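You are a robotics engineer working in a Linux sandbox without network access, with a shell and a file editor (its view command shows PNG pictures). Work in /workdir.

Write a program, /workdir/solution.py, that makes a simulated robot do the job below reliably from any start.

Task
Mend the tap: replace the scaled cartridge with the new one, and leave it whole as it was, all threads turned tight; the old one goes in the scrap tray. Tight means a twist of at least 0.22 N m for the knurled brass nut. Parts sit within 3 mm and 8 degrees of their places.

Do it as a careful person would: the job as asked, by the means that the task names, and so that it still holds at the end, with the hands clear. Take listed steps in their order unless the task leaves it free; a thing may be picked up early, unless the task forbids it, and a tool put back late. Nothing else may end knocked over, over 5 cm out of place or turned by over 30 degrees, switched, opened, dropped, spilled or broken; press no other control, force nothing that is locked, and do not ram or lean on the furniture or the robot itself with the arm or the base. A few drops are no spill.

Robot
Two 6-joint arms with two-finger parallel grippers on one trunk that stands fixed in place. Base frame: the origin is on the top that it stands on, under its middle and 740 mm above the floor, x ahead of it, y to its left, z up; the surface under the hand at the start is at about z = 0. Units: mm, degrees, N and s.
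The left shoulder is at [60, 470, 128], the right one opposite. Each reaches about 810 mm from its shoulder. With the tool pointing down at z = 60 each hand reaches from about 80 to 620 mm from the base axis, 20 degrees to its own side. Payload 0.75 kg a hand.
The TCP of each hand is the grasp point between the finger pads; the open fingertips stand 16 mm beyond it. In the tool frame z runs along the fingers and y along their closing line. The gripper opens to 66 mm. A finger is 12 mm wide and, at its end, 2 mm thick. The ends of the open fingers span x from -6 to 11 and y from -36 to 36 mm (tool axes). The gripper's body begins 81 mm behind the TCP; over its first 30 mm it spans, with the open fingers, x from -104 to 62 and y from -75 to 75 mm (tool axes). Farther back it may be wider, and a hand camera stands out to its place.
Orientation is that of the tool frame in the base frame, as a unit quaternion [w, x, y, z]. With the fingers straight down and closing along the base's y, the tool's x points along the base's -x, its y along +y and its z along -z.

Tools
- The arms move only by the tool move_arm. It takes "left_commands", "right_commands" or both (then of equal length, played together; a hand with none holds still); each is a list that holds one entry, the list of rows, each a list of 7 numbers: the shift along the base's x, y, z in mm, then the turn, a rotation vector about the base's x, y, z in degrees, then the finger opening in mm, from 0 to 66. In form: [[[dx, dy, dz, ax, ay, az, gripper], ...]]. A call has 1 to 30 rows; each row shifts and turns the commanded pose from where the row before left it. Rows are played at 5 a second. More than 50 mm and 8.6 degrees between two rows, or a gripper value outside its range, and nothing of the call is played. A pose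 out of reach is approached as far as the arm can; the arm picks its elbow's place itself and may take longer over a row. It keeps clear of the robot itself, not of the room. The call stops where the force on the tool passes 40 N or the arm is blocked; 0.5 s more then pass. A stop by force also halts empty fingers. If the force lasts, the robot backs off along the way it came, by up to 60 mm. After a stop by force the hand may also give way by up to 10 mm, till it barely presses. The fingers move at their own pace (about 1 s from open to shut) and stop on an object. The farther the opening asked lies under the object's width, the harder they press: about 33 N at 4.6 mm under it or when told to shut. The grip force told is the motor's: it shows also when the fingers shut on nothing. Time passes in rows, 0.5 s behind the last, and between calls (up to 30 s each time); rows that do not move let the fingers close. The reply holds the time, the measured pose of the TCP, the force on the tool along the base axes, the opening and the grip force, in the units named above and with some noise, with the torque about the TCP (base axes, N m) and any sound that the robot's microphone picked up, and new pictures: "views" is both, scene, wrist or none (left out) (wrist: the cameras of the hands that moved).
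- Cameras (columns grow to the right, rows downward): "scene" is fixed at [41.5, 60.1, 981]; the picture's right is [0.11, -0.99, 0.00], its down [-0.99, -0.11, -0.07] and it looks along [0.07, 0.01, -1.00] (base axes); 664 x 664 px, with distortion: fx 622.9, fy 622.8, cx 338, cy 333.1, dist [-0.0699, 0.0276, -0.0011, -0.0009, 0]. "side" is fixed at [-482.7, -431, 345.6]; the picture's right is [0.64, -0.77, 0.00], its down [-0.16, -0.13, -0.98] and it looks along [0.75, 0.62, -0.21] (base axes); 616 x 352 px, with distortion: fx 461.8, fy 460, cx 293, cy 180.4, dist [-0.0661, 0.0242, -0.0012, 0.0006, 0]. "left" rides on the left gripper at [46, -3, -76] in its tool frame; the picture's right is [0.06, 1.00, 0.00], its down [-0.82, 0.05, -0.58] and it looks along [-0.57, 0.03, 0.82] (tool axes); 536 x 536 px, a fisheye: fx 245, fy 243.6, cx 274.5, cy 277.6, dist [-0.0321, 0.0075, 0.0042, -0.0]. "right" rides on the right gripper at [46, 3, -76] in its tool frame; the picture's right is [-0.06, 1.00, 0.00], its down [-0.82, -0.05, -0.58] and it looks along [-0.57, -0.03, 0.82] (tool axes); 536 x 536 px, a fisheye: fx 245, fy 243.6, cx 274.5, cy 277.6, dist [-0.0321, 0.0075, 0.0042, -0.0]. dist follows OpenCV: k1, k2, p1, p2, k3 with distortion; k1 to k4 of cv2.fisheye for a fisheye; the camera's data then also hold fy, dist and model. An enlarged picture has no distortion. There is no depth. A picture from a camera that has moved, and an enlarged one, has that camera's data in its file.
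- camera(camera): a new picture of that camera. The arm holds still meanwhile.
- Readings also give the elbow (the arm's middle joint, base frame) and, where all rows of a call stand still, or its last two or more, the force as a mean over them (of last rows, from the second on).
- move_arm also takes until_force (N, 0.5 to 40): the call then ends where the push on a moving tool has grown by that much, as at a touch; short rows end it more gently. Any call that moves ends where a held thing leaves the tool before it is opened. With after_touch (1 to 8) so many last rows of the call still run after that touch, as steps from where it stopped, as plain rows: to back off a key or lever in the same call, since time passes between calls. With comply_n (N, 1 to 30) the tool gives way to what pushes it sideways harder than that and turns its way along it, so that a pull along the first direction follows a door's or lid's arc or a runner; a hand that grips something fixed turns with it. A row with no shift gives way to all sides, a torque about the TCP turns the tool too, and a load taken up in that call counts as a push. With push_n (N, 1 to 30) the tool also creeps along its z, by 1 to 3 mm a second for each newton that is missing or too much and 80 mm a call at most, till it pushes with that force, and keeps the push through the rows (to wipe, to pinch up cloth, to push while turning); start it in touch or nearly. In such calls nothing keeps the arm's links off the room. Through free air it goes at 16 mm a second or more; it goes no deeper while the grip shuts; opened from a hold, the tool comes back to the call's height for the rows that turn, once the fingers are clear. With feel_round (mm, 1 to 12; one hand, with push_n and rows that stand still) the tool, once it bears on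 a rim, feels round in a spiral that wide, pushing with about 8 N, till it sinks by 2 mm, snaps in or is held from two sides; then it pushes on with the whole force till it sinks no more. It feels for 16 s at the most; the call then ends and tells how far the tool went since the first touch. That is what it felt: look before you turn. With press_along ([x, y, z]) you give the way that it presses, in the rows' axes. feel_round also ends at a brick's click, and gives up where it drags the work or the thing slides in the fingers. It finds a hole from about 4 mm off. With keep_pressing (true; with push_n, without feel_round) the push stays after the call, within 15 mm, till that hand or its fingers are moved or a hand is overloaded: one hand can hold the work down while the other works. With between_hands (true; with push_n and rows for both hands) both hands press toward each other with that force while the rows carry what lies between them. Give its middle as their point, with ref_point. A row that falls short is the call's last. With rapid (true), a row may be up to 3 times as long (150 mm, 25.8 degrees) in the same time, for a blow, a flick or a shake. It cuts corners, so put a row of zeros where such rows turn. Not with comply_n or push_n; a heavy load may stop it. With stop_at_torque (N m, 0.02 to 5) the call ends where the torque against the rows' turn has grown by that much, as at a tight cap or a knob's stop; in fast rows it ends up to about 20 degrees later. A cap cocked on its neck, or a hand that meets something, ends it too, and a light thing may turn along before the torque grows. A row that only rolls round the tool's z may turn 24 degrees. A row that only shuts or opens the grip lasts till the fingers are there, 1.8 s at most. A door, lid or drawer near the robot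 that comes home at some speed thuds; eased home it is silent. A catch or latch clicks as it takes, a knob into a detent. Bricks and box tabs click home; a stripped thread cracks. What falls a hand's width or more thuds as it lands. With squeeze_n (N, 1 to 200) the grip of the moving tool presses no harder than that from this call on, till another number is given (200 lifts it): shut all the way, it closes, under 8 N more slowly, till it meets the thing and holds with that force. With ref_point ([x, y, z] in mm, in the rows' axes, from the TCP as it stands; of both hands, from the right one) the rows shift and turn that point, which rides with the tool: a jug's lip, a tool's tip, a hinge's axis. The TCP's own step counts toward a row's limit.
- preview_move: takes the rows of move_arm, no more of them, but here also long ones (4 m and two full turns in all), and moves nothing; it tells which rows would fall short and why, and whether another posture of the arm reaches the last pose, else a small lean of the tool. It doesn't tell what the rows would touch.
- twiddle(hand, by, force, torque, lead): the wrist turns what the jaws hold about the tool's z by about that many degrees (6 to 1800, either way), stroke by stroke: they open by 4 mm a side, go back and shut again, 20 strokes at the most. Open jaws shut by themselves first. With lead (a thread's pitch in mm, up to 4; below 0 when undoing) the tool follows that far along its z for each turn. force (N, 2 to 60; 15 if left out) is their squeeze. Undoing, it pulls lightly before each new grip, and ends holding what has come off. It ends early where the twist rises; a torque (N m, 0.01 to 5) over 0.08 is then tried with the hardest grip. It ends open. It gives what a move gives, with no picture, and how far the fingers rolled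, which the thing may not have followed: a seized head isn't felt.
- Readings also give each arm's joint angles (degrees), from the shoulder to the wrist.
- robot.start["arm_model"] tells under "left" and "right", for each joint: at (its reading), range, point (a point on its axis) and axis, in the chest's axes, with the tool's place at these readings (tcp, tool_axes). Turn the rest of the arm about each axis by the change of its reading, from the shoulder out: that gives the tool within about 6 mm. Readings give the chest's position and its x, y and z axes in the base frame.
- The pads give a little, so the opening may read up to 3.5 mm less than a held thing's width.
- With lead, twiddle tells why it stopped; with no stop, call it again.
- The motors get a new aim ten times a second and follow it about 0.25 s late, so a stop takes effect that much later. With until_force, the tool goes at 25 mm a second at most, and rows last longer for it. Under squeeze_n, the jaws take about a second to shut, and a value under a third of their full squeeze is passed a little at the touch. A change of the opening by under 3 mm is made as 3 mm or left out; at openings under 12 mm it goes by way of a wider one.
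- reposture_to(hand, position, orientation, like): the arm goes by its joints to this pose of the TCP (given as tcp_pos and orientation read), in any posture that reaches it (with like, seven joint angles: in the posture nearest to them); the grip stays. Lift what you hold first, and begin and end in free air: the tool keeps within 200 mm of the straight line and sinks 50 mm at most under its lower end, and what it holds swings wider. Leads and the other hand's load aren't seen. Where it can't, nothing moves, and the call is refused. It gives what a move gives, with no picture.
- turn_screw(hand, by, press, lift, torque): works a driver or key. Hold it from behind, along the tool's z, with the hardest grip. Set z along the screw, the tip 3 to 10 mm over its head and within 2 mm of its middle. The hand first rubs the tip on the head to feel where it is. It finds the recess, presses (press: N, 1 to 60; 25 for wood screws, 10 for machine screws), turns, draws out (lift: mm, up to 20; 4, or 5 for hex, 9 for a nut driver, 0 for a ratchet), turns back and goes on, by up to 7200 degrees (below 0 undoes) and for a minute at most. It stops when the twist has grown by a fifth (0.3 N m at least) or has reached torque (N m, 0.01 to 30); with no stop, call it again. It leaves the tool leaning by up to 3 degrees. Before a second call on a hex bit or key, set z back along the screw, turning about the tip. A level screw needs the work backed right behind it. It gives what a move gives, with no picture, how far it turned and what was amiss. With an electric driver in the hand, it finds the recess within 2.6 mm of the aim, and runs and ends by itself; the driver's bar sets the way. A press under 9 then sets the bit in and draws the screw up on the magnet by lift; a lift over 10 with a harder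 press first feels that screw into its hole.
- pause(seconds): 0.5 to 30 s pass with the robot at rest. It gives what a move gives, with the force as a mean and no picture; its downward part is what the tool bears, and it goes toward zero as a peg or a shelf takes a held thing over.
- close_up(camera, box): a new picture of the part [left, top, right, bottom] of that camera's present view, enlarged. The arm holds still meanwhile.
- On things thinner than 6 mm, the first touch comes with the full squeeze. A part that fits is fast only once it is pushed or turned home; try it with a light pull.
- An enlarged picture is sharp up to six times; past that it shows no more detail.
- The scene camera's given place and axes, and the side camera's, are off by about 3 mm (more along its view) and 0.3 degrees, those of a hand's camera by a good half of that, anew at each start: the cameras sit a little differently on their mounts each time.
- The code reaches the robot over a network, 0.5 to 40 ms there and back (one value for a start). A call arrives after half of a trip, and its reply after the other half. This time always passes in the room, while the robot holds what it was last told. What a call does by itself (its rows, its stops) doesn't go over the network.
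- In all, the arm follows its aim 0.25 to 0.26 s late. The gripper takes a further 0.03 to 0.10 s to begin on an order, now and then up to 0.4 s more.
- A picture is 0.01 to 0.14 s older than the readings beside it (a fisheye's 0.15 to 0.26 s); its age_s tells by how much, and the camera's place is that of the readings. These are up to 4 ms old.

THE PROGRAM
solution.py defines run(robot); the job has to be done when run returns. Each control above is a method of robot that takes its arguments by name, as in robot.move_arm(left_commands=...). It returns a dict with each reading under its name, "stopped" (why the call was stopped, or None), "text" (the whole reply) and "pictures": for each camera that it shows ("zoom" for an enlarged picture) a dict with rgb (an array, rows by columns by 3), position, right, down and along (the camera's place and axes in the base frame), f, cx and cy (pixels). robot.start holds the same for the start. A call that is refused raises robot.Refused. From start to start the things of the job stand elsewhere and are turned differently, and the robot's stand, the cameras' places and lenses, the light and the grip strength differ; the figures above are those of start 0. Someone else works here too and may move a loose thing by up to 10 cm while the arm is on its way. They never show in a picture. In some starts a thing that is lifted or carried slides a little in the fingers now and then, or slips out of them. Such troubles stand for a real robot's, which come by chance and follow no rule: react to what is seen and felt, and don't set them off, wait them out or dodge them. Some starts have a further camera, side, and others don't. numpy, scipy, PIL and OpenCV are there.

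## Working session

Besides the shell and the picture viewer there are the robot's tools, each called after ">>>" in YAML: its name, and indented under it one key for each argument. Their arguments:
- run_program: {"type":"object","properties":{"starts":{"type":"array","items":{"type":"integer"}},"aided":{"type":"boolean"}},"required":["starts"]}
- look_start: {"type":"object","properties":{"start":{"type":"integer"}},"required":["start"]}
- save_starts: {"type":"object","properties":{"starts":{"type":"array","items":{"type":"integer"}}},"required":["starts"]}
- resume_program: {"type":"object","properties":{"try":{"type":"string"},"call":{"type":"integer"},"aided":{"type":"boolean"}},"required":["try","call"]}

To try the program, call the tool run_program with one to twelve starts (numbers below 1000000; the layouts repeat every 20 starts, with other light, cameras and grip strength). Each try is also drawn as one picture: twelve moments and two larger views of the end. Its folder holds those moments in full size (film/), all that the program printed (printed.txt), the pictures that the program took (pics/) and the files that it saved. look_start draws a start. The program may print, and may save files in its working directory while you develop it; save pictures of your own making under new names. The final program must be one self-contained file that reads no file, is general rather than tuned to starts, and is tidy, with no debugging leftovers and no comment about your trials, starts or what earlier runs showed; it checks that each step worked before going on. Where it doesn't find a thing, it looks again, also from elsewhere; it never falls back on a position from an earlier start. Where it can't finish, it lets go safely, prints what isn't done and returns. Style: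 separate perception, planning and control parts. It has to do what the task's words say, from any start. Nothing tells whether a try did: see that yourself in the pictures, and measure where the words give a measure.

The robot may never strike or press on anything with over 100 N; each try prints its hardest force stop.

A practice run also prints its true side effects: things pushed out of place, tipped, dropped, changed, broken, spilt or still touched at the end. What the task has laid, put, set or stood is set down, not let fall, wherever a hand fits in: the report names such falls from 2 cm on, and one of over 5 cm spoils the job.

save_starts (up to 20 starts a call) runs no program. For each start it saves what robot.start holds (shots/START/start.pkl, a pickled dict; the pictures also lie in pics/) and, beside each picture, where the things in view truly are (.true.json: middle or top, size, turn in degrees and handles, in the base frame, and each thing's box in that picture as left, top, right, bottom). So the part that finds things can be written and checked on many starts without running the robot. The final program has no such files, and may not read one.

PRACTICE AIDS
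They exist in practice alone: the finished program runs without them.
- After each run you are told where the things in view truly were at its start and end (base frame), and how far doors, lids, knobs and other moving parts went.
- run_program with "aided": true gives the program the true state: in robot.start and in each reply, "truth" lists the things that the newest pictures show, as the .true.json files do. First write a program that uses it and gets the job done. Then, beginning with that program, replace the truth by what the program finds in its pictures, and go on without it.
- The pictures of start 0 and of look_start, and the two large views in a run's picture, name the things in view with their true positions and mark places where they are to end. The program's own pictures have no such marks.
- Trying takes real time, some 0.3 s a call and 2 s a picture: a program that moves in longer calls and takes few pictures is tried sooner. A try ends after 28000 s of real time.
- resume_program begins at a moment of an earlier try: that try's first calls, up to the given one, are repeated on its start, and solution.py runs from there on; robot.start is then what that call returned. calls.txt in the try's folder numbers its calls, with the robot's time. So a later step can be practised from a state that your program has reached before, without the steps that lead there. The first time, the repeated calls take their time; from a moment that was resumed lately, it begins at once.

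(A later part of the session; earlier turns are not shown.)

```bash
cd /workdir; cat src/a_head.py src/c1_shapes.py src/c2_things.py
```

```text
"""Mend the tap.

The lever, the dome cover, the nut and the ring are taken off and stood on the table, the scaled
cartridge is set into the scrap tray, the new one is put in with its lug in the slot, and the
other parts go back in reverse order.

Lengths are in mm and angles in degrees. A pose is a 4 x 4 matrix.
"""
from contextlib import suppress
from dataclasses import dataclass, field
from functools import cached_property, partial
from itertools import chain, islice, product
from operator import itemgetter

import cv2
import numpy as np
from scipy.optimize import least_squares
from scipy.spatial.transform import Rotation


class Mishap(Exception):
    """A step did not work out; it may be tried again."""


class NoWay(Mishap):
    """A hand cannot be brought to a place."""


class GiveUp(Exception):
    """The job cannot be finished."""


# ======================================================================================
# Geometry
# ======================================================================================

DOWN = np.diag([-1.0, 1.0, -1.0, 1.0])  # the tool with its fingers straight down, at yaw 0
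STILL = np.zeros(6)  # neither a shift nor a turn
SCORE = itemgetter(0)  # by which options, each a tuple that begins with its score, are ranked


def pose(position=(0, 0, 0), turn=(0, 0, 0)):
    """The pose with this position and this rotation vector."""
    matrix = np.eye(4)
    matrix[:3, :3] = cv2.Rodrigues(np.radians(np.asarray(turn, float)))[0]
    matrix[:3, 3] = position
    return matrix


def upright(x=0.0, y=0.0, z=0.0, yaw=0.0):
    return pose((x, y, z), (0, 0, yaw))


def unit(vectors):
    return vectors / (np.linalg.norm(vectors, axis=-1, keepdims=True) + 1e-12)


def inverse(matrix):
    return np.linalg.inv(matrix)


def carry(matrix, points):
    """Points given in the frame `matrix`, in the frame that it is given in."""
    return np.asarray(points, float) @ matrix[:3, :3].T + matrix[:3, 3]


def turn_of(matrix):
    return Rotation.from_matrix(matrix[:3, :3]).as_rotvec(degrees=True)


def six(matrix):
    """Position and rotation vector in one array."""
    return np.r_[matrix[:3, 3], turn_of(matrix)]


def from_six(values):
    return pose(values[:3], values[3:])


def step_between(start, end):
    """The shift and the turn, both in base axes, that lead from one pose to the other."""
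    return np.r_[end[:3, 3] - start[:3, 3], turn_of(end[:3, :3] @ start[:3, :3].T)]


def stepped(start, step):
    end = pose(turn=step[3:]) @ start
    end[:3, 3] = start[:3, 3] + step[:3]
    return end


def yaw_of(matrix):
    """The heading of a frame, upright or pointing down, taken from its y axis."""
    return np.degrees(np.arctan2(-matrix[0, 1], matrix[1, 1]))


def tilt_of(matrix):
    return np.degrees(np.arccos(np.clip(matrix[2, 2], -1, 1)))


def lean_of(tool):
    """How far a tool is from pointing straight down."""
    return tilt_of(tool @ DOWN)


def distance(one, other):
    """How far apart two poses are in plan."""
    return np.linalg.norm(one[:2, 3] - other[:2, 3])


def levelled(matrix):
    return upright(*matrix[:3, 3], yaw_of(matrix))


def wrap(angle, period=360.0):
    return (angle + period / 2) % period - period / 2


def circle(count):
    """Unit vectors evenly spread round the z axis."""
    angle = np.linspace(0, 2 * np.pi, count, endpoint=False)
    return np.c_[np.cos(angle), np.sin(angle), np.zeros(count)]


def spread(*deviations):
    """The covariance of independent errors of these sizes."""
    return np.diag(np.square(np.array(deviations, float)))


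def frame(position, axes):
    """The pose whose x, y and z axes are the rows of `axes`, made exactly square."""
    left, _, right = np.linalg.svd(np.array(axes, float).T)
    matrix = pose(position)
    matrix[:3, :3] = left @ right
    return matrix


# ======================================================================================
# What the things look like
# ======================================================================================

# How an edge shows: by any contrast, or by what lies inside it being warmer, bluer, redder or
# darker than what lies outside.
ANY, WARM, BLUE, RED, DARK = range(5)
TINTS = np.array([[0, 0, 0], [1, -0.3, -0.7], [-0.8, -0.2, 1], [1, -0.8, -0.2], [0, 0, 0]])


@dataclass
class Rim:
    """A level circle. Like all edges it is traced as points, tangents and outward directions.

    With `drop` it tops a wall of that height, whose foot is the outline where it faces the eye.
    """
    radius: float
    z: float
    cue: int = ANY
    drop: float = 0.0
    hole: bool = False
    centre: tuple = (0, 0)
    count: int = 60

    def trace(self, eye):
        radial = circle(self.count)
        points = radial * self.radius + [*self.centre, self.z]
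        out = -radial if self.hole else radial
        points[((eye - points) * out).sum(axis=1) > 0, 2] -= self.drop
        return points, np.cross([0, 0, 1], radial), out


@dataclass
class Rod:
    """The two sides of a rod, as the eye sees them. Each end is an ellipse with two half axes."""
    start: tuple
    end: tuple
    first: tuple
    last: tuple
    cue: int = ANY
    count: int = 10

    def trace(self, eye):
        middle = np.linspace(self.start, self.end, self.count, dtype=float)
        halves = np.linspace(self.first, self.last, self.count, dtype=float)
        along = unit(middle[-1] - middle[0])
        axes = np.array([[1, 0, 0], np.cross(along, [1, 0, 0])])
        x, y = ((eye - middle) @ axes.T / halves).T
        angle = np.arctan2(y, x) + np.outer([-1, 1], np.arccos(1 / np.maximum(np.hypot(x, y), 1)))
        out = (np.stack([np.cos(angle), np.sin(angle)], axis=-1) * halves @ axes).reshape(-1, 3)
        return np.tile(middle, (2, 1)) + out, np.tile(along, (len(out), 1)), unit(out)


def wall(radius, low, high, cue=ANY, count=10, top_radius=None):
    """The two sides of a standing cylinder or cone."""
    return Rod((0, 0, low), (0, 0, high), (radius,) * 2, (top_radius or radius,) * 2, cue, count)


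@dataclass
class Line:
    """A straight edge; `drop` is as for a rim."""
    start: tuple
    end: tuple
    out: tuple
    cue: int = ANY
    count: int = 12
    drop: float = 0.0

    def trace(self, eye):
        points = np.linspace(self.start, self.end, self.count, dtype=float)
        if (eye - points[0]) @ self.out > 0:
            points[:, 2] -= self.drop
        along = unit(points[-1] - points[0])
        return points, np.tile(along, (self.count, 1)), np.tile(self.out, (self.count, 1))


def rectangle(half_x, half_y, z, cue, count, drop=0.0, share=0.92):
    """The middle parts of the four sides of a level rectangle."""
    x, y = share * half_x, share * half_y
    return [line for s in (-1, 1) for line in (
        Line((s * half_x, -y, z), (s * half_x, y, z), (s, 0, 0), cue, count, drop),
        Line((-x, s * half_y, z), (x, s * half_y, z), (0, s, 0), cue, count, drop))]


def lathe(heights, radii, bore=None):
    """The test whether points lie well inside a turned body with this profile."""
    def inside(points):
        radius, z = np.hypot(points[..., 0], points[..., 1]), points[..., 2]
        solid = (radius < np.interp(z, heights, radii, -1, -1) - 0.5) & (z < heights[-1] - 0.4)
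        return solid if bore is None else solid & (radius > np.interp(z, heights, bore) + 0.5)
    return inside


def bar(half_width, near, far, middle, slope, half_height):
    """The test whether points lie inside a bar that rises along y."""
    def inside(points):
        x, y, z = np.moveaxis(points, -1, 0)
        return ((np.abs(x) < half_width) & (y > near) & (y < far)
                & (np.abs(z - middle - slope * y) < half_height))
    return inside


@dataclass
class Shape:
    """Edges that show in pictures, and the solids that may hide them."""
    edges: list
    solids: list = field(default_factory=list)

    def outline(self, eye, hiders=()):
        """Points, tangents, outward directions and cues of the edges that the eye can see.

        `hiders` are other shapes, each with the pose that leads from this frame into its own.
        """
        traces = [edge.trace(eye) for edge in self.edges]
        points, tangents, outward = (np.concatenate(column) for column in zip(*traces))
        cues = np.repeat([edge.cue for edge in self.edges], [len(trace[0]) for trace in traces])
        length = np.linalg.norm(eye - points, axis=1)
        depths = np.r_[np.arange(0.6, 10, 0.6), np.arange(10, 200, 2.0)]
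        rays = points + (eye - points) * np.minimum(depths[:, None] / length, 1)[..., None]
        seen = np.ones(len(points), bool)
        for shape, into in [(self, np.eye(4)), *hiders]:
            local = carry(into, rays)
            for inside in shape.solids:
                seen &= ~inside(local).any(axis=0)
        return points[seen], tangents[seen], outward[seen], cues[seen]


def turned(heights, radii, bore=None):
    """The shape of a turned body with this profile, good for any direction of view."""
    profile = list(zip(heights, radii))
    edges = [Rim(radius, z, count=int(1.6 * radius)) for z, radius in profile]
    edges += [wall(radius, low + 1, high - 1, count=int((high - low) / 4), top_radius=top_radius)
              for (low, radius), (high, top_radius) in zip(profile, profile[1:]) if high - low >= 8]
    if bore:
        edges += [Rim(bore[end], heights[end], hole=True, count=int(1.6 * bore[end]))
                  for end in (0, -1)]
    return Shape(edges, [lathe(heights, radii, bore)])


@dataclass
class Patch:
    """A level region that speaks for a thing (or, with a weight below 0, against it) by colour."""
    z: float
    colours: str
    weight: float
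    region: callable


def annulus(inner, outer):
    return lambda x, y: (np.hypot(x, y) >= inner) & (np.hypot(x, y) < outer)


def box(half_x, near, far):
    return lambda x, y: (np.abs(x) < half_x) & (y > near) & (y < far)


def without(region, *holes):
    return lambda x, y: region(x, y) & ~np.any([hole(x, y) for hole in holes], axis=0)


@dataclass
class Block:
    """Room that a thing takes up: a rounded rectangle in plan, and its height."""
    top: float
    radius: float = 0.0
    half_width: float = 0.0
    near: float = 0.0
    far: float = 0.0
    hollow: bool = False  # whether only its outline stands so high

    def distance(self, x, y):
        aside, beyond = np.abs(x) - self.half_width, np.maximum(self.near - y, y - self.far)
        if self.hollow:
            return np.abs(np.maximum(aside, beyond)) - self.radius
        return np.hypot(np.maximum(aside, 0), np.maximum(beyond, 0)) - self.radius


@dataclass(eq=False, repr=False)
class Thing:
    """A thing on the bench. Its frame stands upright in the middle of its underside."""
    name: str
    blocks: list
    extent: float = 0.0  # its patches lie within this distance of its middle
    patches: list = ()
    yaws: range = (0,)  # the headings that its patches tell apart


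@dataclass(eq=False, repr=False)
class Part(Thing):
    """A part of the tap. Turned as the tap is, it has its handle along +y or its lug along -y."""
    shape: Shape = None
    seat: float = 0.0  # height of its underside when it is in place
    proud: float = 0.0  # how far above that it rests until it is pressed or screwed home
    entry: float = 0.0  # how far above that it may first touch the tap on its way in
    grip: float = 0.0  # height of the TCP over its underside when it is held
    width: float = 0.0  # the opening of the fingers on it
    grip_yaws: tuple = ()  # how the tool may be turned against it; any way if there are none
    contour: Shape = None  # a simpler shape, by which it is known in any attitude
    colours: str = ""  # those that tell it from the board and the table
    holds: dict = None  # heights at which it may be taken from any side, and its widths there

    @cached_property
    def body(self):
        """Points that are spread evenly through the part."""
        points = np.random.default_rng(0).uniform((-30, -30, 0), (30, 90, 90), (50000, 3))
        return points[np.any([inside(points) for inside in self.contour.solids], axis=0)][:400]

    @property
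    def middle(self):
        return (self.body.mean(axis=0) + [0, 0, self.height / 2]) * [0, 1, 0.5]

    @property
    def height(self):
        return max(block.top for block in self.blocks)

    @property
    def radius(self):
        return self.blocks[0].radius


TRUNK = Thing("trunk", [Block(60, radius=50), Block(105, radius=35)] + [
    Block(high, radius=17, near=0.38 * (low - 95), far=170)
    for low, high in ((105, 140), (140, 180), (180, 230), (230, 800))])
TRUNK_PLACE = upright(yaw=90)

LEAFLET = Thing(
    "leaflet", [Block(min(2 * (depth + 20), 265), half_width=210, near=depth, far=195)
                for depth in range(0, 140, 20)],
    extent=260, yaws=range(-150, -29, 3),
    patches=[Patch(15, "white", 0.5, box(205, 0, 20)), Patch(70, "white", 0.5, box(205, 25, 45)),
             Patch(0, "white", -0.6, box(205, -30, -5)),
             Patch(40, "white", -0.4, without(box(245, 5, 35), box(215, 0, 40)))])

TRAY = Thing(
    "scrap tray", [Block(4, half_width=75, near=-55, far=55),
                   Block(30, radius=4, half_width=71, near=-51, far=51, hollow=True)],
    extent=110, yaws=range(0, 180, 4),
    patches=[Patch(28, "red", 1, box(74, -54, 54)),
             Patch(25, "red", -1, without(box(88, -68, 68), box(77, -57, 57)))])

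TAP = Thing(
    "tap", [Block(12, half_width=45, near=-60, far=60), Block(80, radius=29),
            Block(80, radius=17, far=110)],
    extent=120, yaws=range(-180, 180, 6),
    patches=[Patch(8, "wood beige", 0.75, without(box(44, -59, 59), annulus(0, 30), box(17, 0, 60))),
             Patch(8, "wood beige", -0.6, without(box(58, -73, 73), box(47, -62, 62))),
             Patch(68, "grey", 0.25, box(9, 65, 115))])

BOARD = Shape(rectangle(45, 60, 7.6, WARM, count=30, drop=7.2),
              [lathe([8, 58, 58.1, 80], [27, 27, 21, 21]), bar(17, 0, 125, 38, 0.2, 16)])

HUB = turned([0, 22, 27.7], [19.5, 18, 16])
LEVER = Part(
    "lever", [Block(28, radius=20), Block(37, radius=11, far=74)], extent=86,
    yaws=range(-180, 180, 8),
    patches=[Patch(28, "grey", 0.6, annulus(0, 15)), Patch(32, "grey", 0.4, box(7, 20, 78)),
             Patch(28, "grey", -1, without(box(30, -30, 75), annulus(0, 21), box(15, 0, 80)))],
    shape=Shape([Rim(16, 27.7), Rim(20, 1, count=30)] + [line for s in (-1, 1) for line in (
                    Line((s * 9.95, 22, 26.2), (s * 8.65, 45, 27.5), (s, 0, 0)),
                    Line((s * 8.65, 47, 27.5), (s * 9.25, 78, 31.2), (s, 0, 0)))],
                [*HUB.solids, bar(8, 12, 84, 21, 0.12, 2)]),
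    contour=Shape([*HUB.edges, *rectangle(8.5, 8.5, 0, ANY, count=4, share=0.7),
                   Rod((0, 20, 22.7), (0, 82, 34), (9.8, 4.8), (9, 2.6), count=20),
                   Line((-7, 84, 34), (7, 84, 34), (0, 1, 0), count=4)],
                  [*HUB.solids, bar(8, 12, 84, 19, 0.18, 2.5)]),
    colours="grey", seat=117, proud=2, entry=17, grip=18, width=36.6, grip_yaws=(90, -90),
    holds={6: 38, 12: 37})

DOME = Part(
    "dome cover", [Block(58, radius=27)], extent=42,
    patches=[Patch(53, "grey", 1, annulus(15, 25)), Patch(48, "grey", -1, annulus(31, 41))],
    shape=Shape([Rim(27.2, 47.9), Rim(17.6, 58), Rim(13.5, 58, hole=True),
                 Rim(27.1, 0.3, count=40), wall(27.1, 5, 45)],
                [lathe([0, 47.9, 58], [27, 27, 17.6], [24, 24, 13.5])]),
    contour=turned([0, 48, 58], [27, 27, 17.6], [25, 25, 13.5]),
    colours="grey", seat=58, proud=3, entry=46, grip=42, width=51.8, holds={22: 53, 38: 53})

NUT = Part(
    "nut", [Block(32, radius=24)], extent=42,
    patches=[Patch(32, "brass wood beige", 1, annulus(14, 22)),
             Patch(32, "brass wood beige", -0.3, annulus(0, 10)),
             Patch(30, "brass wood beige", -0.8, annulus(27, 37))],
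    shape=Shape([Rim(22.1, 32), Rim(23.9, 29.8), Rim(13, 32, hole=True), Rim(23.8, 1.5, count=40),
                 wall(23.8, 4, 27, count=6)],
                [lathe([0, 29.8, 32], [23.8, 23.8, 22], [19, 19, 13])]),
    contour=turned([0, 29.8, 32], [23.8, 23.8, 22], [21, 21, 13]),
    colours="brass", seat=72, proud=4, entry=26, grip=27, width=45.4, holds={15: 46})

RING = Part(
    "ring", [Block(8, radius=17.5)], extent=36,
    patches=[Patch(7, "red", 1, annulus(13, 17)), Patch(7, "red", -0.5, annulus(0, 10)),
             Patch(7, "red", -0.5, annulus(21, 28))],
    shape=Shape([Rim(17.6, 8, RED, drop=8), Rim(12.8, 8, RED, drop=8, hole=True)],
                [lathe([0, 8], [17.6, 17.6], [12.8, 12.8])]),
    contour=turned([0, 8], [17.6, 17.6], [12.8, 12.8]),
    colours="red", seat=90, entry=18, grip=20, width=33.7, holds={5: 34})

CARTRIDGE_SOLIDS = [lathe([0, 42, 42.1, 60], [17.5, 17.5, 12, 10.6]), bar(4.2, -4.2, 4.2, 70, 0, 14.5)]
LUG = Shape([Line((-2.8, y, 40), (2.8, y, 40), (0, -1, 0), count=5) for y in (-18.7, -19.6)],
            CARTRIDGE_SOLIDS)


def cartridge(name, colours, own_colours, cue):
    flats = (-4.57, 4.57)
    stem = [Line((x, y, 62), (x, y, 82), (x, y, 0), count=8) for x in flats for y in flats]
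    for half, z in ((4.57, 60), (4.57, 84.3), (3.4, 86)):
        stem += rectangle(half, half, z, ANY, count=5, share=0.7)
    return Part(
        name, [Block(60, radius=18), Block(86, radius=7)], extent=42,
        patches=[Patch(42, colours, 0.4, annulus(9, 17)), Patch(14, colours, 0.4, annulus(9, 17)),
                 Patch(60, colours, 0.2, annulus(7, 12)), Patch(30, colours, -0.7, annulus(24, 36))],
        shape=Shape([Rim(17.65, 42), Rim(17.65, 0.3, count=40), wall(17.65, 8, 38, cue),
                     Rim(12.1, 42, count=30), Rim(10.7, 60, count=30), *stem], CARTRIDGE_SOLIDS),
        contour=turned([0, 42, 42.1, 60, 60.1, 86], [17.6, 17.6, 12, 11.2, 5.3, 5.3]),
        colours=own_colours, seat=48, entry=32, grip=81, width=8, grip_yaws=(0, 90, 180, -90),
        holds={18: 35, 32: 35, 53: 23})


OLD_CARTRIDGE = cartridge("scaled cartridge", "beige wood grey", "beige brass", ANY)
NEW_CARTRIDGE = cartridge("new cartridge", "blue", "blue", BLUE)
CARTRIDGES = (OLD_CARTRIDGE, NEW_CARTRIDGE)
COVERS = (LEVER, DOME, NUT, RING)  # what lies over the cartridge, from the outside in


def tap_shape(fitted):
    """The edges of the tap and its board while these parts are on it."""
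    screws = [Rim(3.5, 11.2, centre=(x, y), count=10) for x in (-33, 33) for y in (-48, 48)]
    crown = [Rim(27.2, 105.9) if DOME in fitted else Rim(27, 58)]
    if LEVER in fitted:
        crown.append(Rim(16, 144.8))
    return Shape([*BOARD.edges, *screws, Rim(29, 11.7), *crown], BOARD.solids)


OPEN, SHUT = 66.0, 0.0

# The outline of the open fingers as a hand's camera sees it, in the tool frame.
FINGERS = Shape([line for s in (-1, 1) for line in (
    Line((9.1, s * 35.46, 14), (11.94, s * 41.47, 0), (1, 0, 1), DARK, count=16),
    Line((-2.5, s * 33, 15.4), (5, s * 33, 16.2), (0, -s, 0), DARK),
    Line((-1.7, s * 33, 13), (-6.1, s * 33, -12), (0, -s, 0), DARK, count=16))])


def finger_wedges(opening):
    """For each finger: three edges that enclose it in the picture, and a point between them."""
    edges = np.array([[(13.5, 8, 0), (10, 0, 16)], [(9, -0.7, 17), (-4, -0.7, 17)],
                      [(-4, -0.7, 13), (-7, -0.7, -12)]])
    return [((edges + [0, opening / 2, 0]) * [1, s, 1], np.array([3, s * (opening / 2 + 4), 5]))
            for s in (-1, 1)]


def gripper_underside(opening):
    """Points of the gripper, in the tool frame, that have to stay over whatever is below."""
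    fingers = [(x, s * (opening / 2 + y), 16 - rise) for rise in (0, 25, 50) for s in (-1, 1)
               for x in (-5 - 0.25 * rise, 9 + 0.2 * rise) for y in (0, 3 + 0.45 * rise)]
    body = [(x, y, -74) for x in np.linspace(-104, 64, 10) for y in np.linspace(-75, 75, 9)
            if abs(x) < 50 or abs(y) < 40]
    return np.vstack([fingers, body, *(circle(8) * 40 - [0, 0, back] for back in (130, 180))])
```

```bash
cd /workdir; cat src/d1_view.py src/d2_lug.py src/d3_fallen.py
```

```text
# ======================================================================================
# Perception
# ======================================================================================

# Colours as log(red / green) and log(blue / green), counted from those of the table top.
PALETTE = {"table": (0, 0), "grey": (0.2, 0.13), "beige": (0.36, -0.02), "wood": (0.48, -0.2),
           "brass": (0.42, -0.6), "red": (1.05, 0.09), "blue": (-0.3, 0.6)}


class View:
    """A picture, and how points project into it."""

    def __init__(self, picture):
        self.rgb = picture["rgb"]
        self.pose = frame(picture["position"], [picture[k] for k in ("right", "down", "along")])
        self.focal = np.array([picture["f"], picture.get("fy", picture["f"])])
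        self.centre = np.array([picture["cx"], picture["cy"]])
        self.lens, self.dist = picture.get("model"), picture.get("dist")
        self.size = np.array(self.rgb.shape[1::-1])
        self.table_colour = None
        self.blind = []  # wedges behind fingers, as inward normals of planes through the camera

    def pixels(self, local):
        """Where points that are given in the camera's frame show."""
        x, y, z = np.moveaxis(np.asarray(local, float), -1, 0)
        k = self.dist
        if self.lens == "fisheye":
            radius = np.hypot(x, y) + 1e-9
            angle = np.arctan2(radius, z)
            gain = angle * np.polyval([*k[::-1], 1], angle ** 2) / radius
            x, y = x * gain, y * gain
        else:
            x, y = x / np.maximum(z, 1e-3), y / np.maximum(z, 1e-3)
            if self.lens:
                r2 = np.minimum(x * x + y * y, 2)
                gain = np.polyval([k[4], k[1], k[0], 1], r2)
                x, y = (x * gain + 2 * k[2] * x * y + k[3] * (r2 + 2 * x * x),
                        y * gain + 2 * k[3] * x * y + k[2] * (r2 + 2 * y * y))
        return np.stack([x, y], axis=-1) * self.focal + self.centre

    def shows(self, local):
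        pixels = self.pixels(local)
        shown = (local[..., 2] > 10) & np.all((pixels > 3) & (pixels < self.size - 4), axis=-1)
        if self.lens == "fisheye":
            shown &= np.linalg.norm(pixels - self.centre, axis=-1) < self.size[0] / 2 - 8
        for normals in self.blind:
            shown &= np.any(local @ normals.T < 0, axis=-1)
        return shown

    def sample(self, image, points):
        """The values of an image where a grid of points shows; 0 where they do not."""
        local = carry(inverse(self.pose), points)
        pixels = np.where(self.shows(local)[..., None], self.pixels(local), -9)
        return cv2.remap(image, pixels.astype(np.float32), None, cv2.INTER_LINEAR)

    @cached_property
    def smooth(self):
        return cv2.GaussianBlur(self.rgb.astype(np.float32), (0, 0), 0.7)

    @cached_property
    def chroma(self):
        """Each pixel's colour as in the palette, and the logarithm of its brightness."""
        red, green, blue = cv2.split(np.log(cv2.GaussianBlur(self.smooth, (0, 0), 0.8) + 6))
        return np.dstack([red - green, blue - green, green])

    @cached_property
    def shares(self):
        """For each colour of the palette, and for white, how much each pixel is of that colour."""
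        chroma = self.chroma - self.table_colour
        miss = np.stack([np.square(chroma[..., :2] - colour).sum(axis=-1)
                         for colour in PALETTE.values()])
        weight = np.exp((miss.min(axis=0) - miss) / 0.012)
        shares = dict(zip(PALETTE, weight / weight.sum(axis=0)))
        shares["white"] = shares["grey"] * np.clip((chroma[..., 2] + 0.7) / 0.3, 0, 1)
        return shares

    def edge_maps(self, width):
        """For twelve directions: how near each pixel is to such an edge.

        An edge against the bare table counts twice.
        """
        light = np.log(cv2.GaussianBlur(self.smooth, (0, 0), 0.8) + 12)
        bare = cv2.GaussianBlur(self.share("table"), (0, 0), 1)
        return nearness_of_edges(500 * light, width) + nearness_of_edges(100 * bare, width)

    def share(self, colours):
        return sum(self.shares[name] for name in colours.split()).astype(np.float32)


def nearness_of_edges(image, width):
    """For twelve directions: how much nearer each pixel is to such an edge than is usual there."""
    dx, dy = (np.atleast_3d(cv2.Sobel(image, cv2.CV_32F, *order)) for order in ((1, 0), (0, 1)))
    edges = cv2.Canny(dx.astype(np.int16), dy.astype(np.int16), 48, 96, L2gradient=True) > 0
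    facing = np.angle(np.square(dx + 1j * dy).sum(axis=-1), deg=True) / 2
    maps = []
    for angle in range(0, 180, 15):
        others = np.uint8(~edges | (np.abs(wrap(facing - angle, 180)) > 15))
        away = np.minimum(cv2.distanceTransform(others, cv2.DIST_L2, 3), 99)
        near = np.exp(-0.5 * np.square(away / width))
        maps.append(near - 0.8 * cv2.GaussianBlur(near, (0, 0), 4 * width))
    return np.stack(maps)


def level_grid(centre, reach, step, z):
    """A square grid of points; its rows run along x and its columns along y."""
    span = step * np.arange(-int(reach / step), int(reach / step) + 1)
    x, y = np.meshgrid(centre[0] + span, centre[1] + span, indexing="ij")
    return np.stack([x, y, np.full_like(x, z, dtype=float)], axis=-1)


def table_colour(view):
    """The commonest colour where the view shows the table before the robot."""
    colours = view.sample(view.chroma, level_grid((100, 0), 330, 5, 0)).reshape(-1, 3)
    colours = colours[colours[:, 0] < -0.05]
    if not len(colours):
        raise GiveUp("a camera does not show the table")
    colour = np.median(colours, axis=0)
    for radius in (0.2, 0.1, 0.06):
        miss = np.linalg.norm((colours - colour)[:, :2], axis=1)
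        colour = np.median(colours[miss <= max(radius, miss.min())], axis=0)
    return colour


def search(view, thing, centre, reach, floor=0.0, allowed=None):
    """Where, within `reach` of `centre`, the colours fit the thing best: a score and a pose."""
    step = thing.extent / 30
    inner = level_grid((0, 0), thing.extent, step, 0)[..., :2]
    grids = [level_grid(centre, reach + thing.extent, step, floor + p.z) for p in thing.patches]
    planes = [view.sample(view.share(p.colours), grid) for p, grid in zip(thing.patches, grids)]
    places = grids[0][..., :2]
    possible = np.linalg.norm(places - centre[:2], axis=-1) <= reach
    if allowed:
        possible &= allowed(places)
    best = (-np.inf, None)
    for yaw in thing.yaws:
        x, y = np.moveaxis(inner @ upright(yaw=yaw)[:2, :2], -1, 0)
        score = np.where(possible, 0.0, -np.inf)
        for patch, plane in zip(thing.patches, planes):
            mask = patch.region(x, y).astype(np.float32)
            score += cv2.filter2D(plane, -1, mask * (patch.weight / mask.sum()))
        peak = np.unravel_index(score.argmax(), score.shape)
        if score[peak] > best[0]:
            best = (score[peak], upright(*places[peak], floor, yaw))
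    return best


@dataclass
class Match:
    """A shape fitted to a view: its pose, how sharply that is known, and how well edges agree."""
    pose: np.ndarray
    information: np.ndarray
    support: float


def edges_across(view, pixels, normals, cues, reach):
    """The four clearest edges across each outline point: their offsets and their strengths."""
    limit = int(reach.max()) + 4
    offsets = np.arange(-limit, limit + 0.1, 0.5)
    across = pixels[:, None] + offsets[:, None] * normals[:, None]
    sideways = normals[:, None, ::-1] * [-1, 1]
    profile = np.mean([cv2.remap(view.smooth, (across + k * sideways).astype(np.float32), None,
                                 cv2.INTER_LINEAR, borderMode=cv2.BORDER_REPLICATE)
                       for k in (-1.5, 0, 1.5)], axis=0)
    light = profile.mean(axis=-1) + 12
    fall = (profile[:, :-4] - profile[:, 4:]) / cv2.blur(light, (13, 1))[:, 2:-2, None]
    dimming = fall.mean(axis=-1)
    contrast = np.sqrt(dimming ** 2 + 6 * np.square(fall - dimming[..., None]).sum(axis=-1))
    tint = (profile / light[..., None] * TINTS[cues][:, None]).sum(axis=-1)
    response = np.select([cues[:, None] == ANY, cues[:, None] == DARK], [contrast, -dimming],
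                         tint[:, :-4] - tint[:, 4:]).clip(0)
    before, here, after = response[:, :-2], response[:, 1:-1], response[:, 2:]
    offsets = offsets[3:-3]
    height = here * ((here > before) & (here >= after) & (np.abs(offsets) <= reach[:, None]))
    exact = offsets + 0.25 * np.clip((before - after) / (before - 2 * here + after - 1e-9), -1, 1)
    clearest = np.argsort(-height, axis=1)[:, :4]
    exact, height = (np.take_along_axis(values, clearest, axis=1) for values in (exact, height))
    return exact, height ** 2 / (height ** 2 + 0.07 ** 2)


def measure_outline(view, shape, placed, covariance, hiders, least_reach):
    """How the outline's points move with the pose, and the edges found across each of them."""
    to_camera = inverse(view.pose) @ placed
    hiders = [(other, inverse(where) @ placed) for other, where in hiders]
    traced = shape.outline(inverse(to_camera)[:3, 3], hiders)
    shown = view.shows(carry(to_camera, traced[0]))
    if shown.sum() < 15:
        return None
    points, tangents, outward, cues = (column[shown] for column in traced)
    pixels = view.pixels(carry(to_camera, points))

    def image_of(direction):
        return (view.pixels(carry(to_camera, points + 0.01 * direction)) - pixels) / 0.01

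    normals = unit(image_of(tangents)[:, ::-1] * [-1, 1])
    normals[(image_of(outward) * normals).sum(axis=1) < 0] *= -1
    by_shift = np.stack([(image_of(axis) * normals).sum(axis=1) for axis in np.eye(3)], axis=1)
    jacobian = np.c_[by_shift, np.radians(np.cross(points, by_shift))]
    reach = np.clip(2.5 * np.sqrt((jacobian @ covariance * jacobian).sum(axis=1)), least_reach, 30)
    return jacobian, *edges_across(view, pixels, normals, cues, reach)


def agree(jacobian, offsets, strengths, so_far, prior, changes, widths):
    """Draw each trial change of pose to the edges near it; give the best, with its quality."""
    def likelihood(width):
        miss = offsets - (changes @ jacobian.T)[..., None]
        return strengths * np.exp(-0.5 * np.square(miss / width))

    for width in widths:
        near = likelihood(width)
        weight = near / (near.sum(axis=-1, keepdims=True) + 0.15) / max(width, 1) ** 2
        information = (jacobian.T * weight.sum(axis=-1)[:, None]) @ jacobian
        pull = (weight * offsets).sum(axis=-1) @ jacobian - prior @ so_far
        changes = np.linalg.solve(information + prior, pull[..., None])[..., 0]
    support = likelihood(widths[-1]).max(axis=-1)
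    total = changes + so_far
    best = np.argmax(support.sum(axis=1) - (total @ prior * total).sum(axis=1))
    return changes[best], information[best], support[best].mean()


def match(view, shape, guess, covariance, hiders=()):
    """Fit a shape to the edges in a view, from a guess of its pose that is this uncertain."""
    prior, placed = np.linalg.inv(covariance), guess
    random = np.random.default_rng(0)
    for trials, least_reach, widths in ((60, 4, (6, 5, 4, 3, 3, 2, 2, 1.5, 1.5, 1, 1)),
                                        (10, 4, (2, 2, 1.5, 1, 1, 0.8, 0.8)),
                                        (0, 2.5, (1, 1, 0.8, 0.8, 0.8))):
        measured = measure_outline(view, shape, placed, covariance, hiders, least_reach)
        if measured is None:
            return Match(guess, np.zeros((6, 6)), 0.0)
        changes = np.vstack([np.zeros(6), random.multivariate_normal(STILL, covariance, trials)])
        change, information, support = agree(*measured, six(inverse(guess) @ placed), prior,
                                             changes, widths)
        placed = placed @ from_six(change)
        covariance = np.linalg.inv(information / 25 + prior)
    return Match(placed, information, support)


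def best_match(view, shape, guesses, covariance, hiders=()):
    """The best fit from several guesses; a clear one ends the search."""
    best = None
    for guess in guesses:
        seen = match(view, shape, guess, covariance, hiders)
        if best is None or seen.support > best.support:
            best = seen
        if best.support > 0.8:
            break
    return best


def find_lug(view, placed):
    """A cartridge's pose, turned by quarters so that it fits the white lug, if that shows."""
    def whiteness(turned):
        points = LUG.outline((inverse(turned) @ view.pose)[:3, 3])[0]
        if len(points) < 5:
            return 0.0
        white = [view.sample(view.share("grey"), carry(turned @ upright(yaw=aside), points)[None])
                 for aside in (0, -26, 26)]
        return white[0].mean() - np.mean(white[1:])

    options = [placed @ upright(yaw=turn) for turn in (0, 90, 180, 270)]
    scores = np.array([whiteness(option) for option in options])
    second, first = np.sort(scores)[-2:]
    return options[scores.argmax()] if first > max(second, 0) + 0.35 else None


def clues(view, part, near, before, allowed):
    """The middles of blots of a part's colour, the clearest and nearest first.

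    `before` is an earlier view from the same place, which shows the blots that are not new.
    """
    grid = level_grid((200, 0), 560, 4, 20)
    colours = part.patches[0].colours
    blots = view.sample(view.share(colours), grid)
    if before:
        old = before.sample(before.share(colours), grid)
        change = np.abs(view.sample(view.chroma, grid) - before.sample(before.chroma, grid))[..., 2]
        blots = np.maximum(blots - cv2.dilate(old, None), 0) + 0.3 * np.clip(change - 0.15, 0, 0.5)
    blots = blots * allowed(grid[..., :2])
    score = cv2.GaussianBlur(blots, (0, 0), 4) - cv2.GaussianBlur(blots, (0, 0), 12)
    peaks = (score > 0.03) & (score == cv2.dilate(score, np.ones((19, 19))))
    score /= 1 + np.square((grid[..., :2] - near) / 250).sum(axis=-1)
    return list(grid[peaks][np.argsort(-score[peaks])])


class Likeness:
    """Finds a part in any attitude near a point, by the edges and colours of several views."""

    def __init__(self, views, part, point, hiders):
        self.views, self.part, self.point, self.hiders = views, part, point, hiders
        self.colours = [view.share(part.colours) for view in views]
        self.scales = [view.focal[0] / np.linalg.norm(point - view.pose[:3, 3]) for view in views]
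        self.edges = None

    def tolerate(self, miss):
        self.edges = [view.edge_maps(miss * scale) for view, scale in zip(self.views, self.scales)]

    def judge(self, placed, shifts):
        """The best of these shifts of a pose: its score, that per outline point, and the pose."""
        part, scores, count = self.part, np.zeros(len(shifts)), 150.0
        hiders = [(shape, inverse(where) @ placed) for shape, where in self.hiders]
        for view, edges, colours, scale in zip(self.views, self.edges, self.colours, self.scales):
            to_camera = inverse(view.pose) @ placed
            points, tangents, *_ = part.contour.outline(inverse(to_camera)[:3, 3], hiders)
            shown = view.shows(carry(to_camera, points))
            outline, ahead, body, middle = (view.pixels(carry(to_camera, each)) for each in (
                points[shown], (points + tangents)[shown], part.body[:60], part.middle))
            moves = view.pixels(carry(to_camera, part.middle + shifts @ placed[:3, :3])) - middle
            along = (ahead - outline) @ [1j, -1]
            facing = np.round(np.angle(along, deg=True) / 15).astype(int) % 12
            near = edges[(facing, *indices(view, outline + moves[:, None]))]
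            colour = colours[indices(view, body + moves[:, None])].mean(axis=1, keepdims=True)
            gains = near * np.minimum(0.4 + 1.5 * colour, 1) + 0.2 * colour - 0.35
            scores += gains @ np.abs(along) / scale
            count += np.abs(along).sum() / scale
        best = scores.argmax()
        return scores[best], scores[best] / count, pose(shifts[best]) @ placed

    def polish(self, placed, size):
        """The best pose within about `size` mm and degrees of this one."""
        shifts = cube(size / 2, size / 4, np.array([-1, 0, 1]) * size / 3)
        best, centred = self.judge(placed, shifts), pose(self.part.middle)
        for turn in np.random.default_rng(size).normal(0, 0.6 * size, (16, 3)):
            trial = self.judge(best[2] @ centred @ pose(turn=turn) @ inverse(centred), shifts)
            best = trial if trial[0] > best[0] else best
        return best

    def find(self, on_tap):
        """The likeliest pose of the part on the tap or on the table: its score and the pose."""
        part, found = self.part, []
        shifts = cube(30, 3, np.arange(0, 55, 9) if on_tap else (0, 8))
        self.tolerate(2.5)
        for tilt, yaws in attitudes(part):
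            placed = pose(turn=(0, tilt, 0)) @ pose(-part.middle)
            z = part.seat + part.middle[2] if on_tap else -carry(placed, part.body)[:, 2].min()
            if abs(tilt) < 65 or not on_tap:
                trials = [self.judge(upright(*self.point[:2], z, yaw) @ placed, shifts)
                          for yaw in yaws]
                found += sorted(trials, key=SCORE, reverse=True)[:2]
        for keep, size, miss in ((16, 8, 2), (8, 5, 1.5), (4, 3, 1.2)):
            self.tolerate(miss)
            found.sort(key=SCORE, reverse=True)
            found = [self.polish(each[2], size) for each in found[:keep]]
        return max(found, key=SCORE)[1:]


def indices(view, pixels):
    """The rows and the columns of the picture that are nearest to these places in it."""
    return tuple(np.moveaxis(np.clip(np.round(pixels), 0, view.size - 1).astype(int), -1, 0)[::-1])


def cube(reach, step, heights):
    return np.vstack([level_grid((0, 0), reach, step, z).reshape(-1, 3) for z in heights])


def attitudes(part):
    """Tilts about the y axis, each with yaws, that cover the ways in which a part may rest."""
    if part is LEVER:
        return [(tilt, range(0, 360, 10)) for tilt in range(-150, 181, 30)]
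    return [(tilt, np.linspace(0, 360, max(int(24 * np.sin(np.radians(tilt))), 1), endpoint=False))
            for tilt in range(0, 91 if part is RING else 181, 15)]
```

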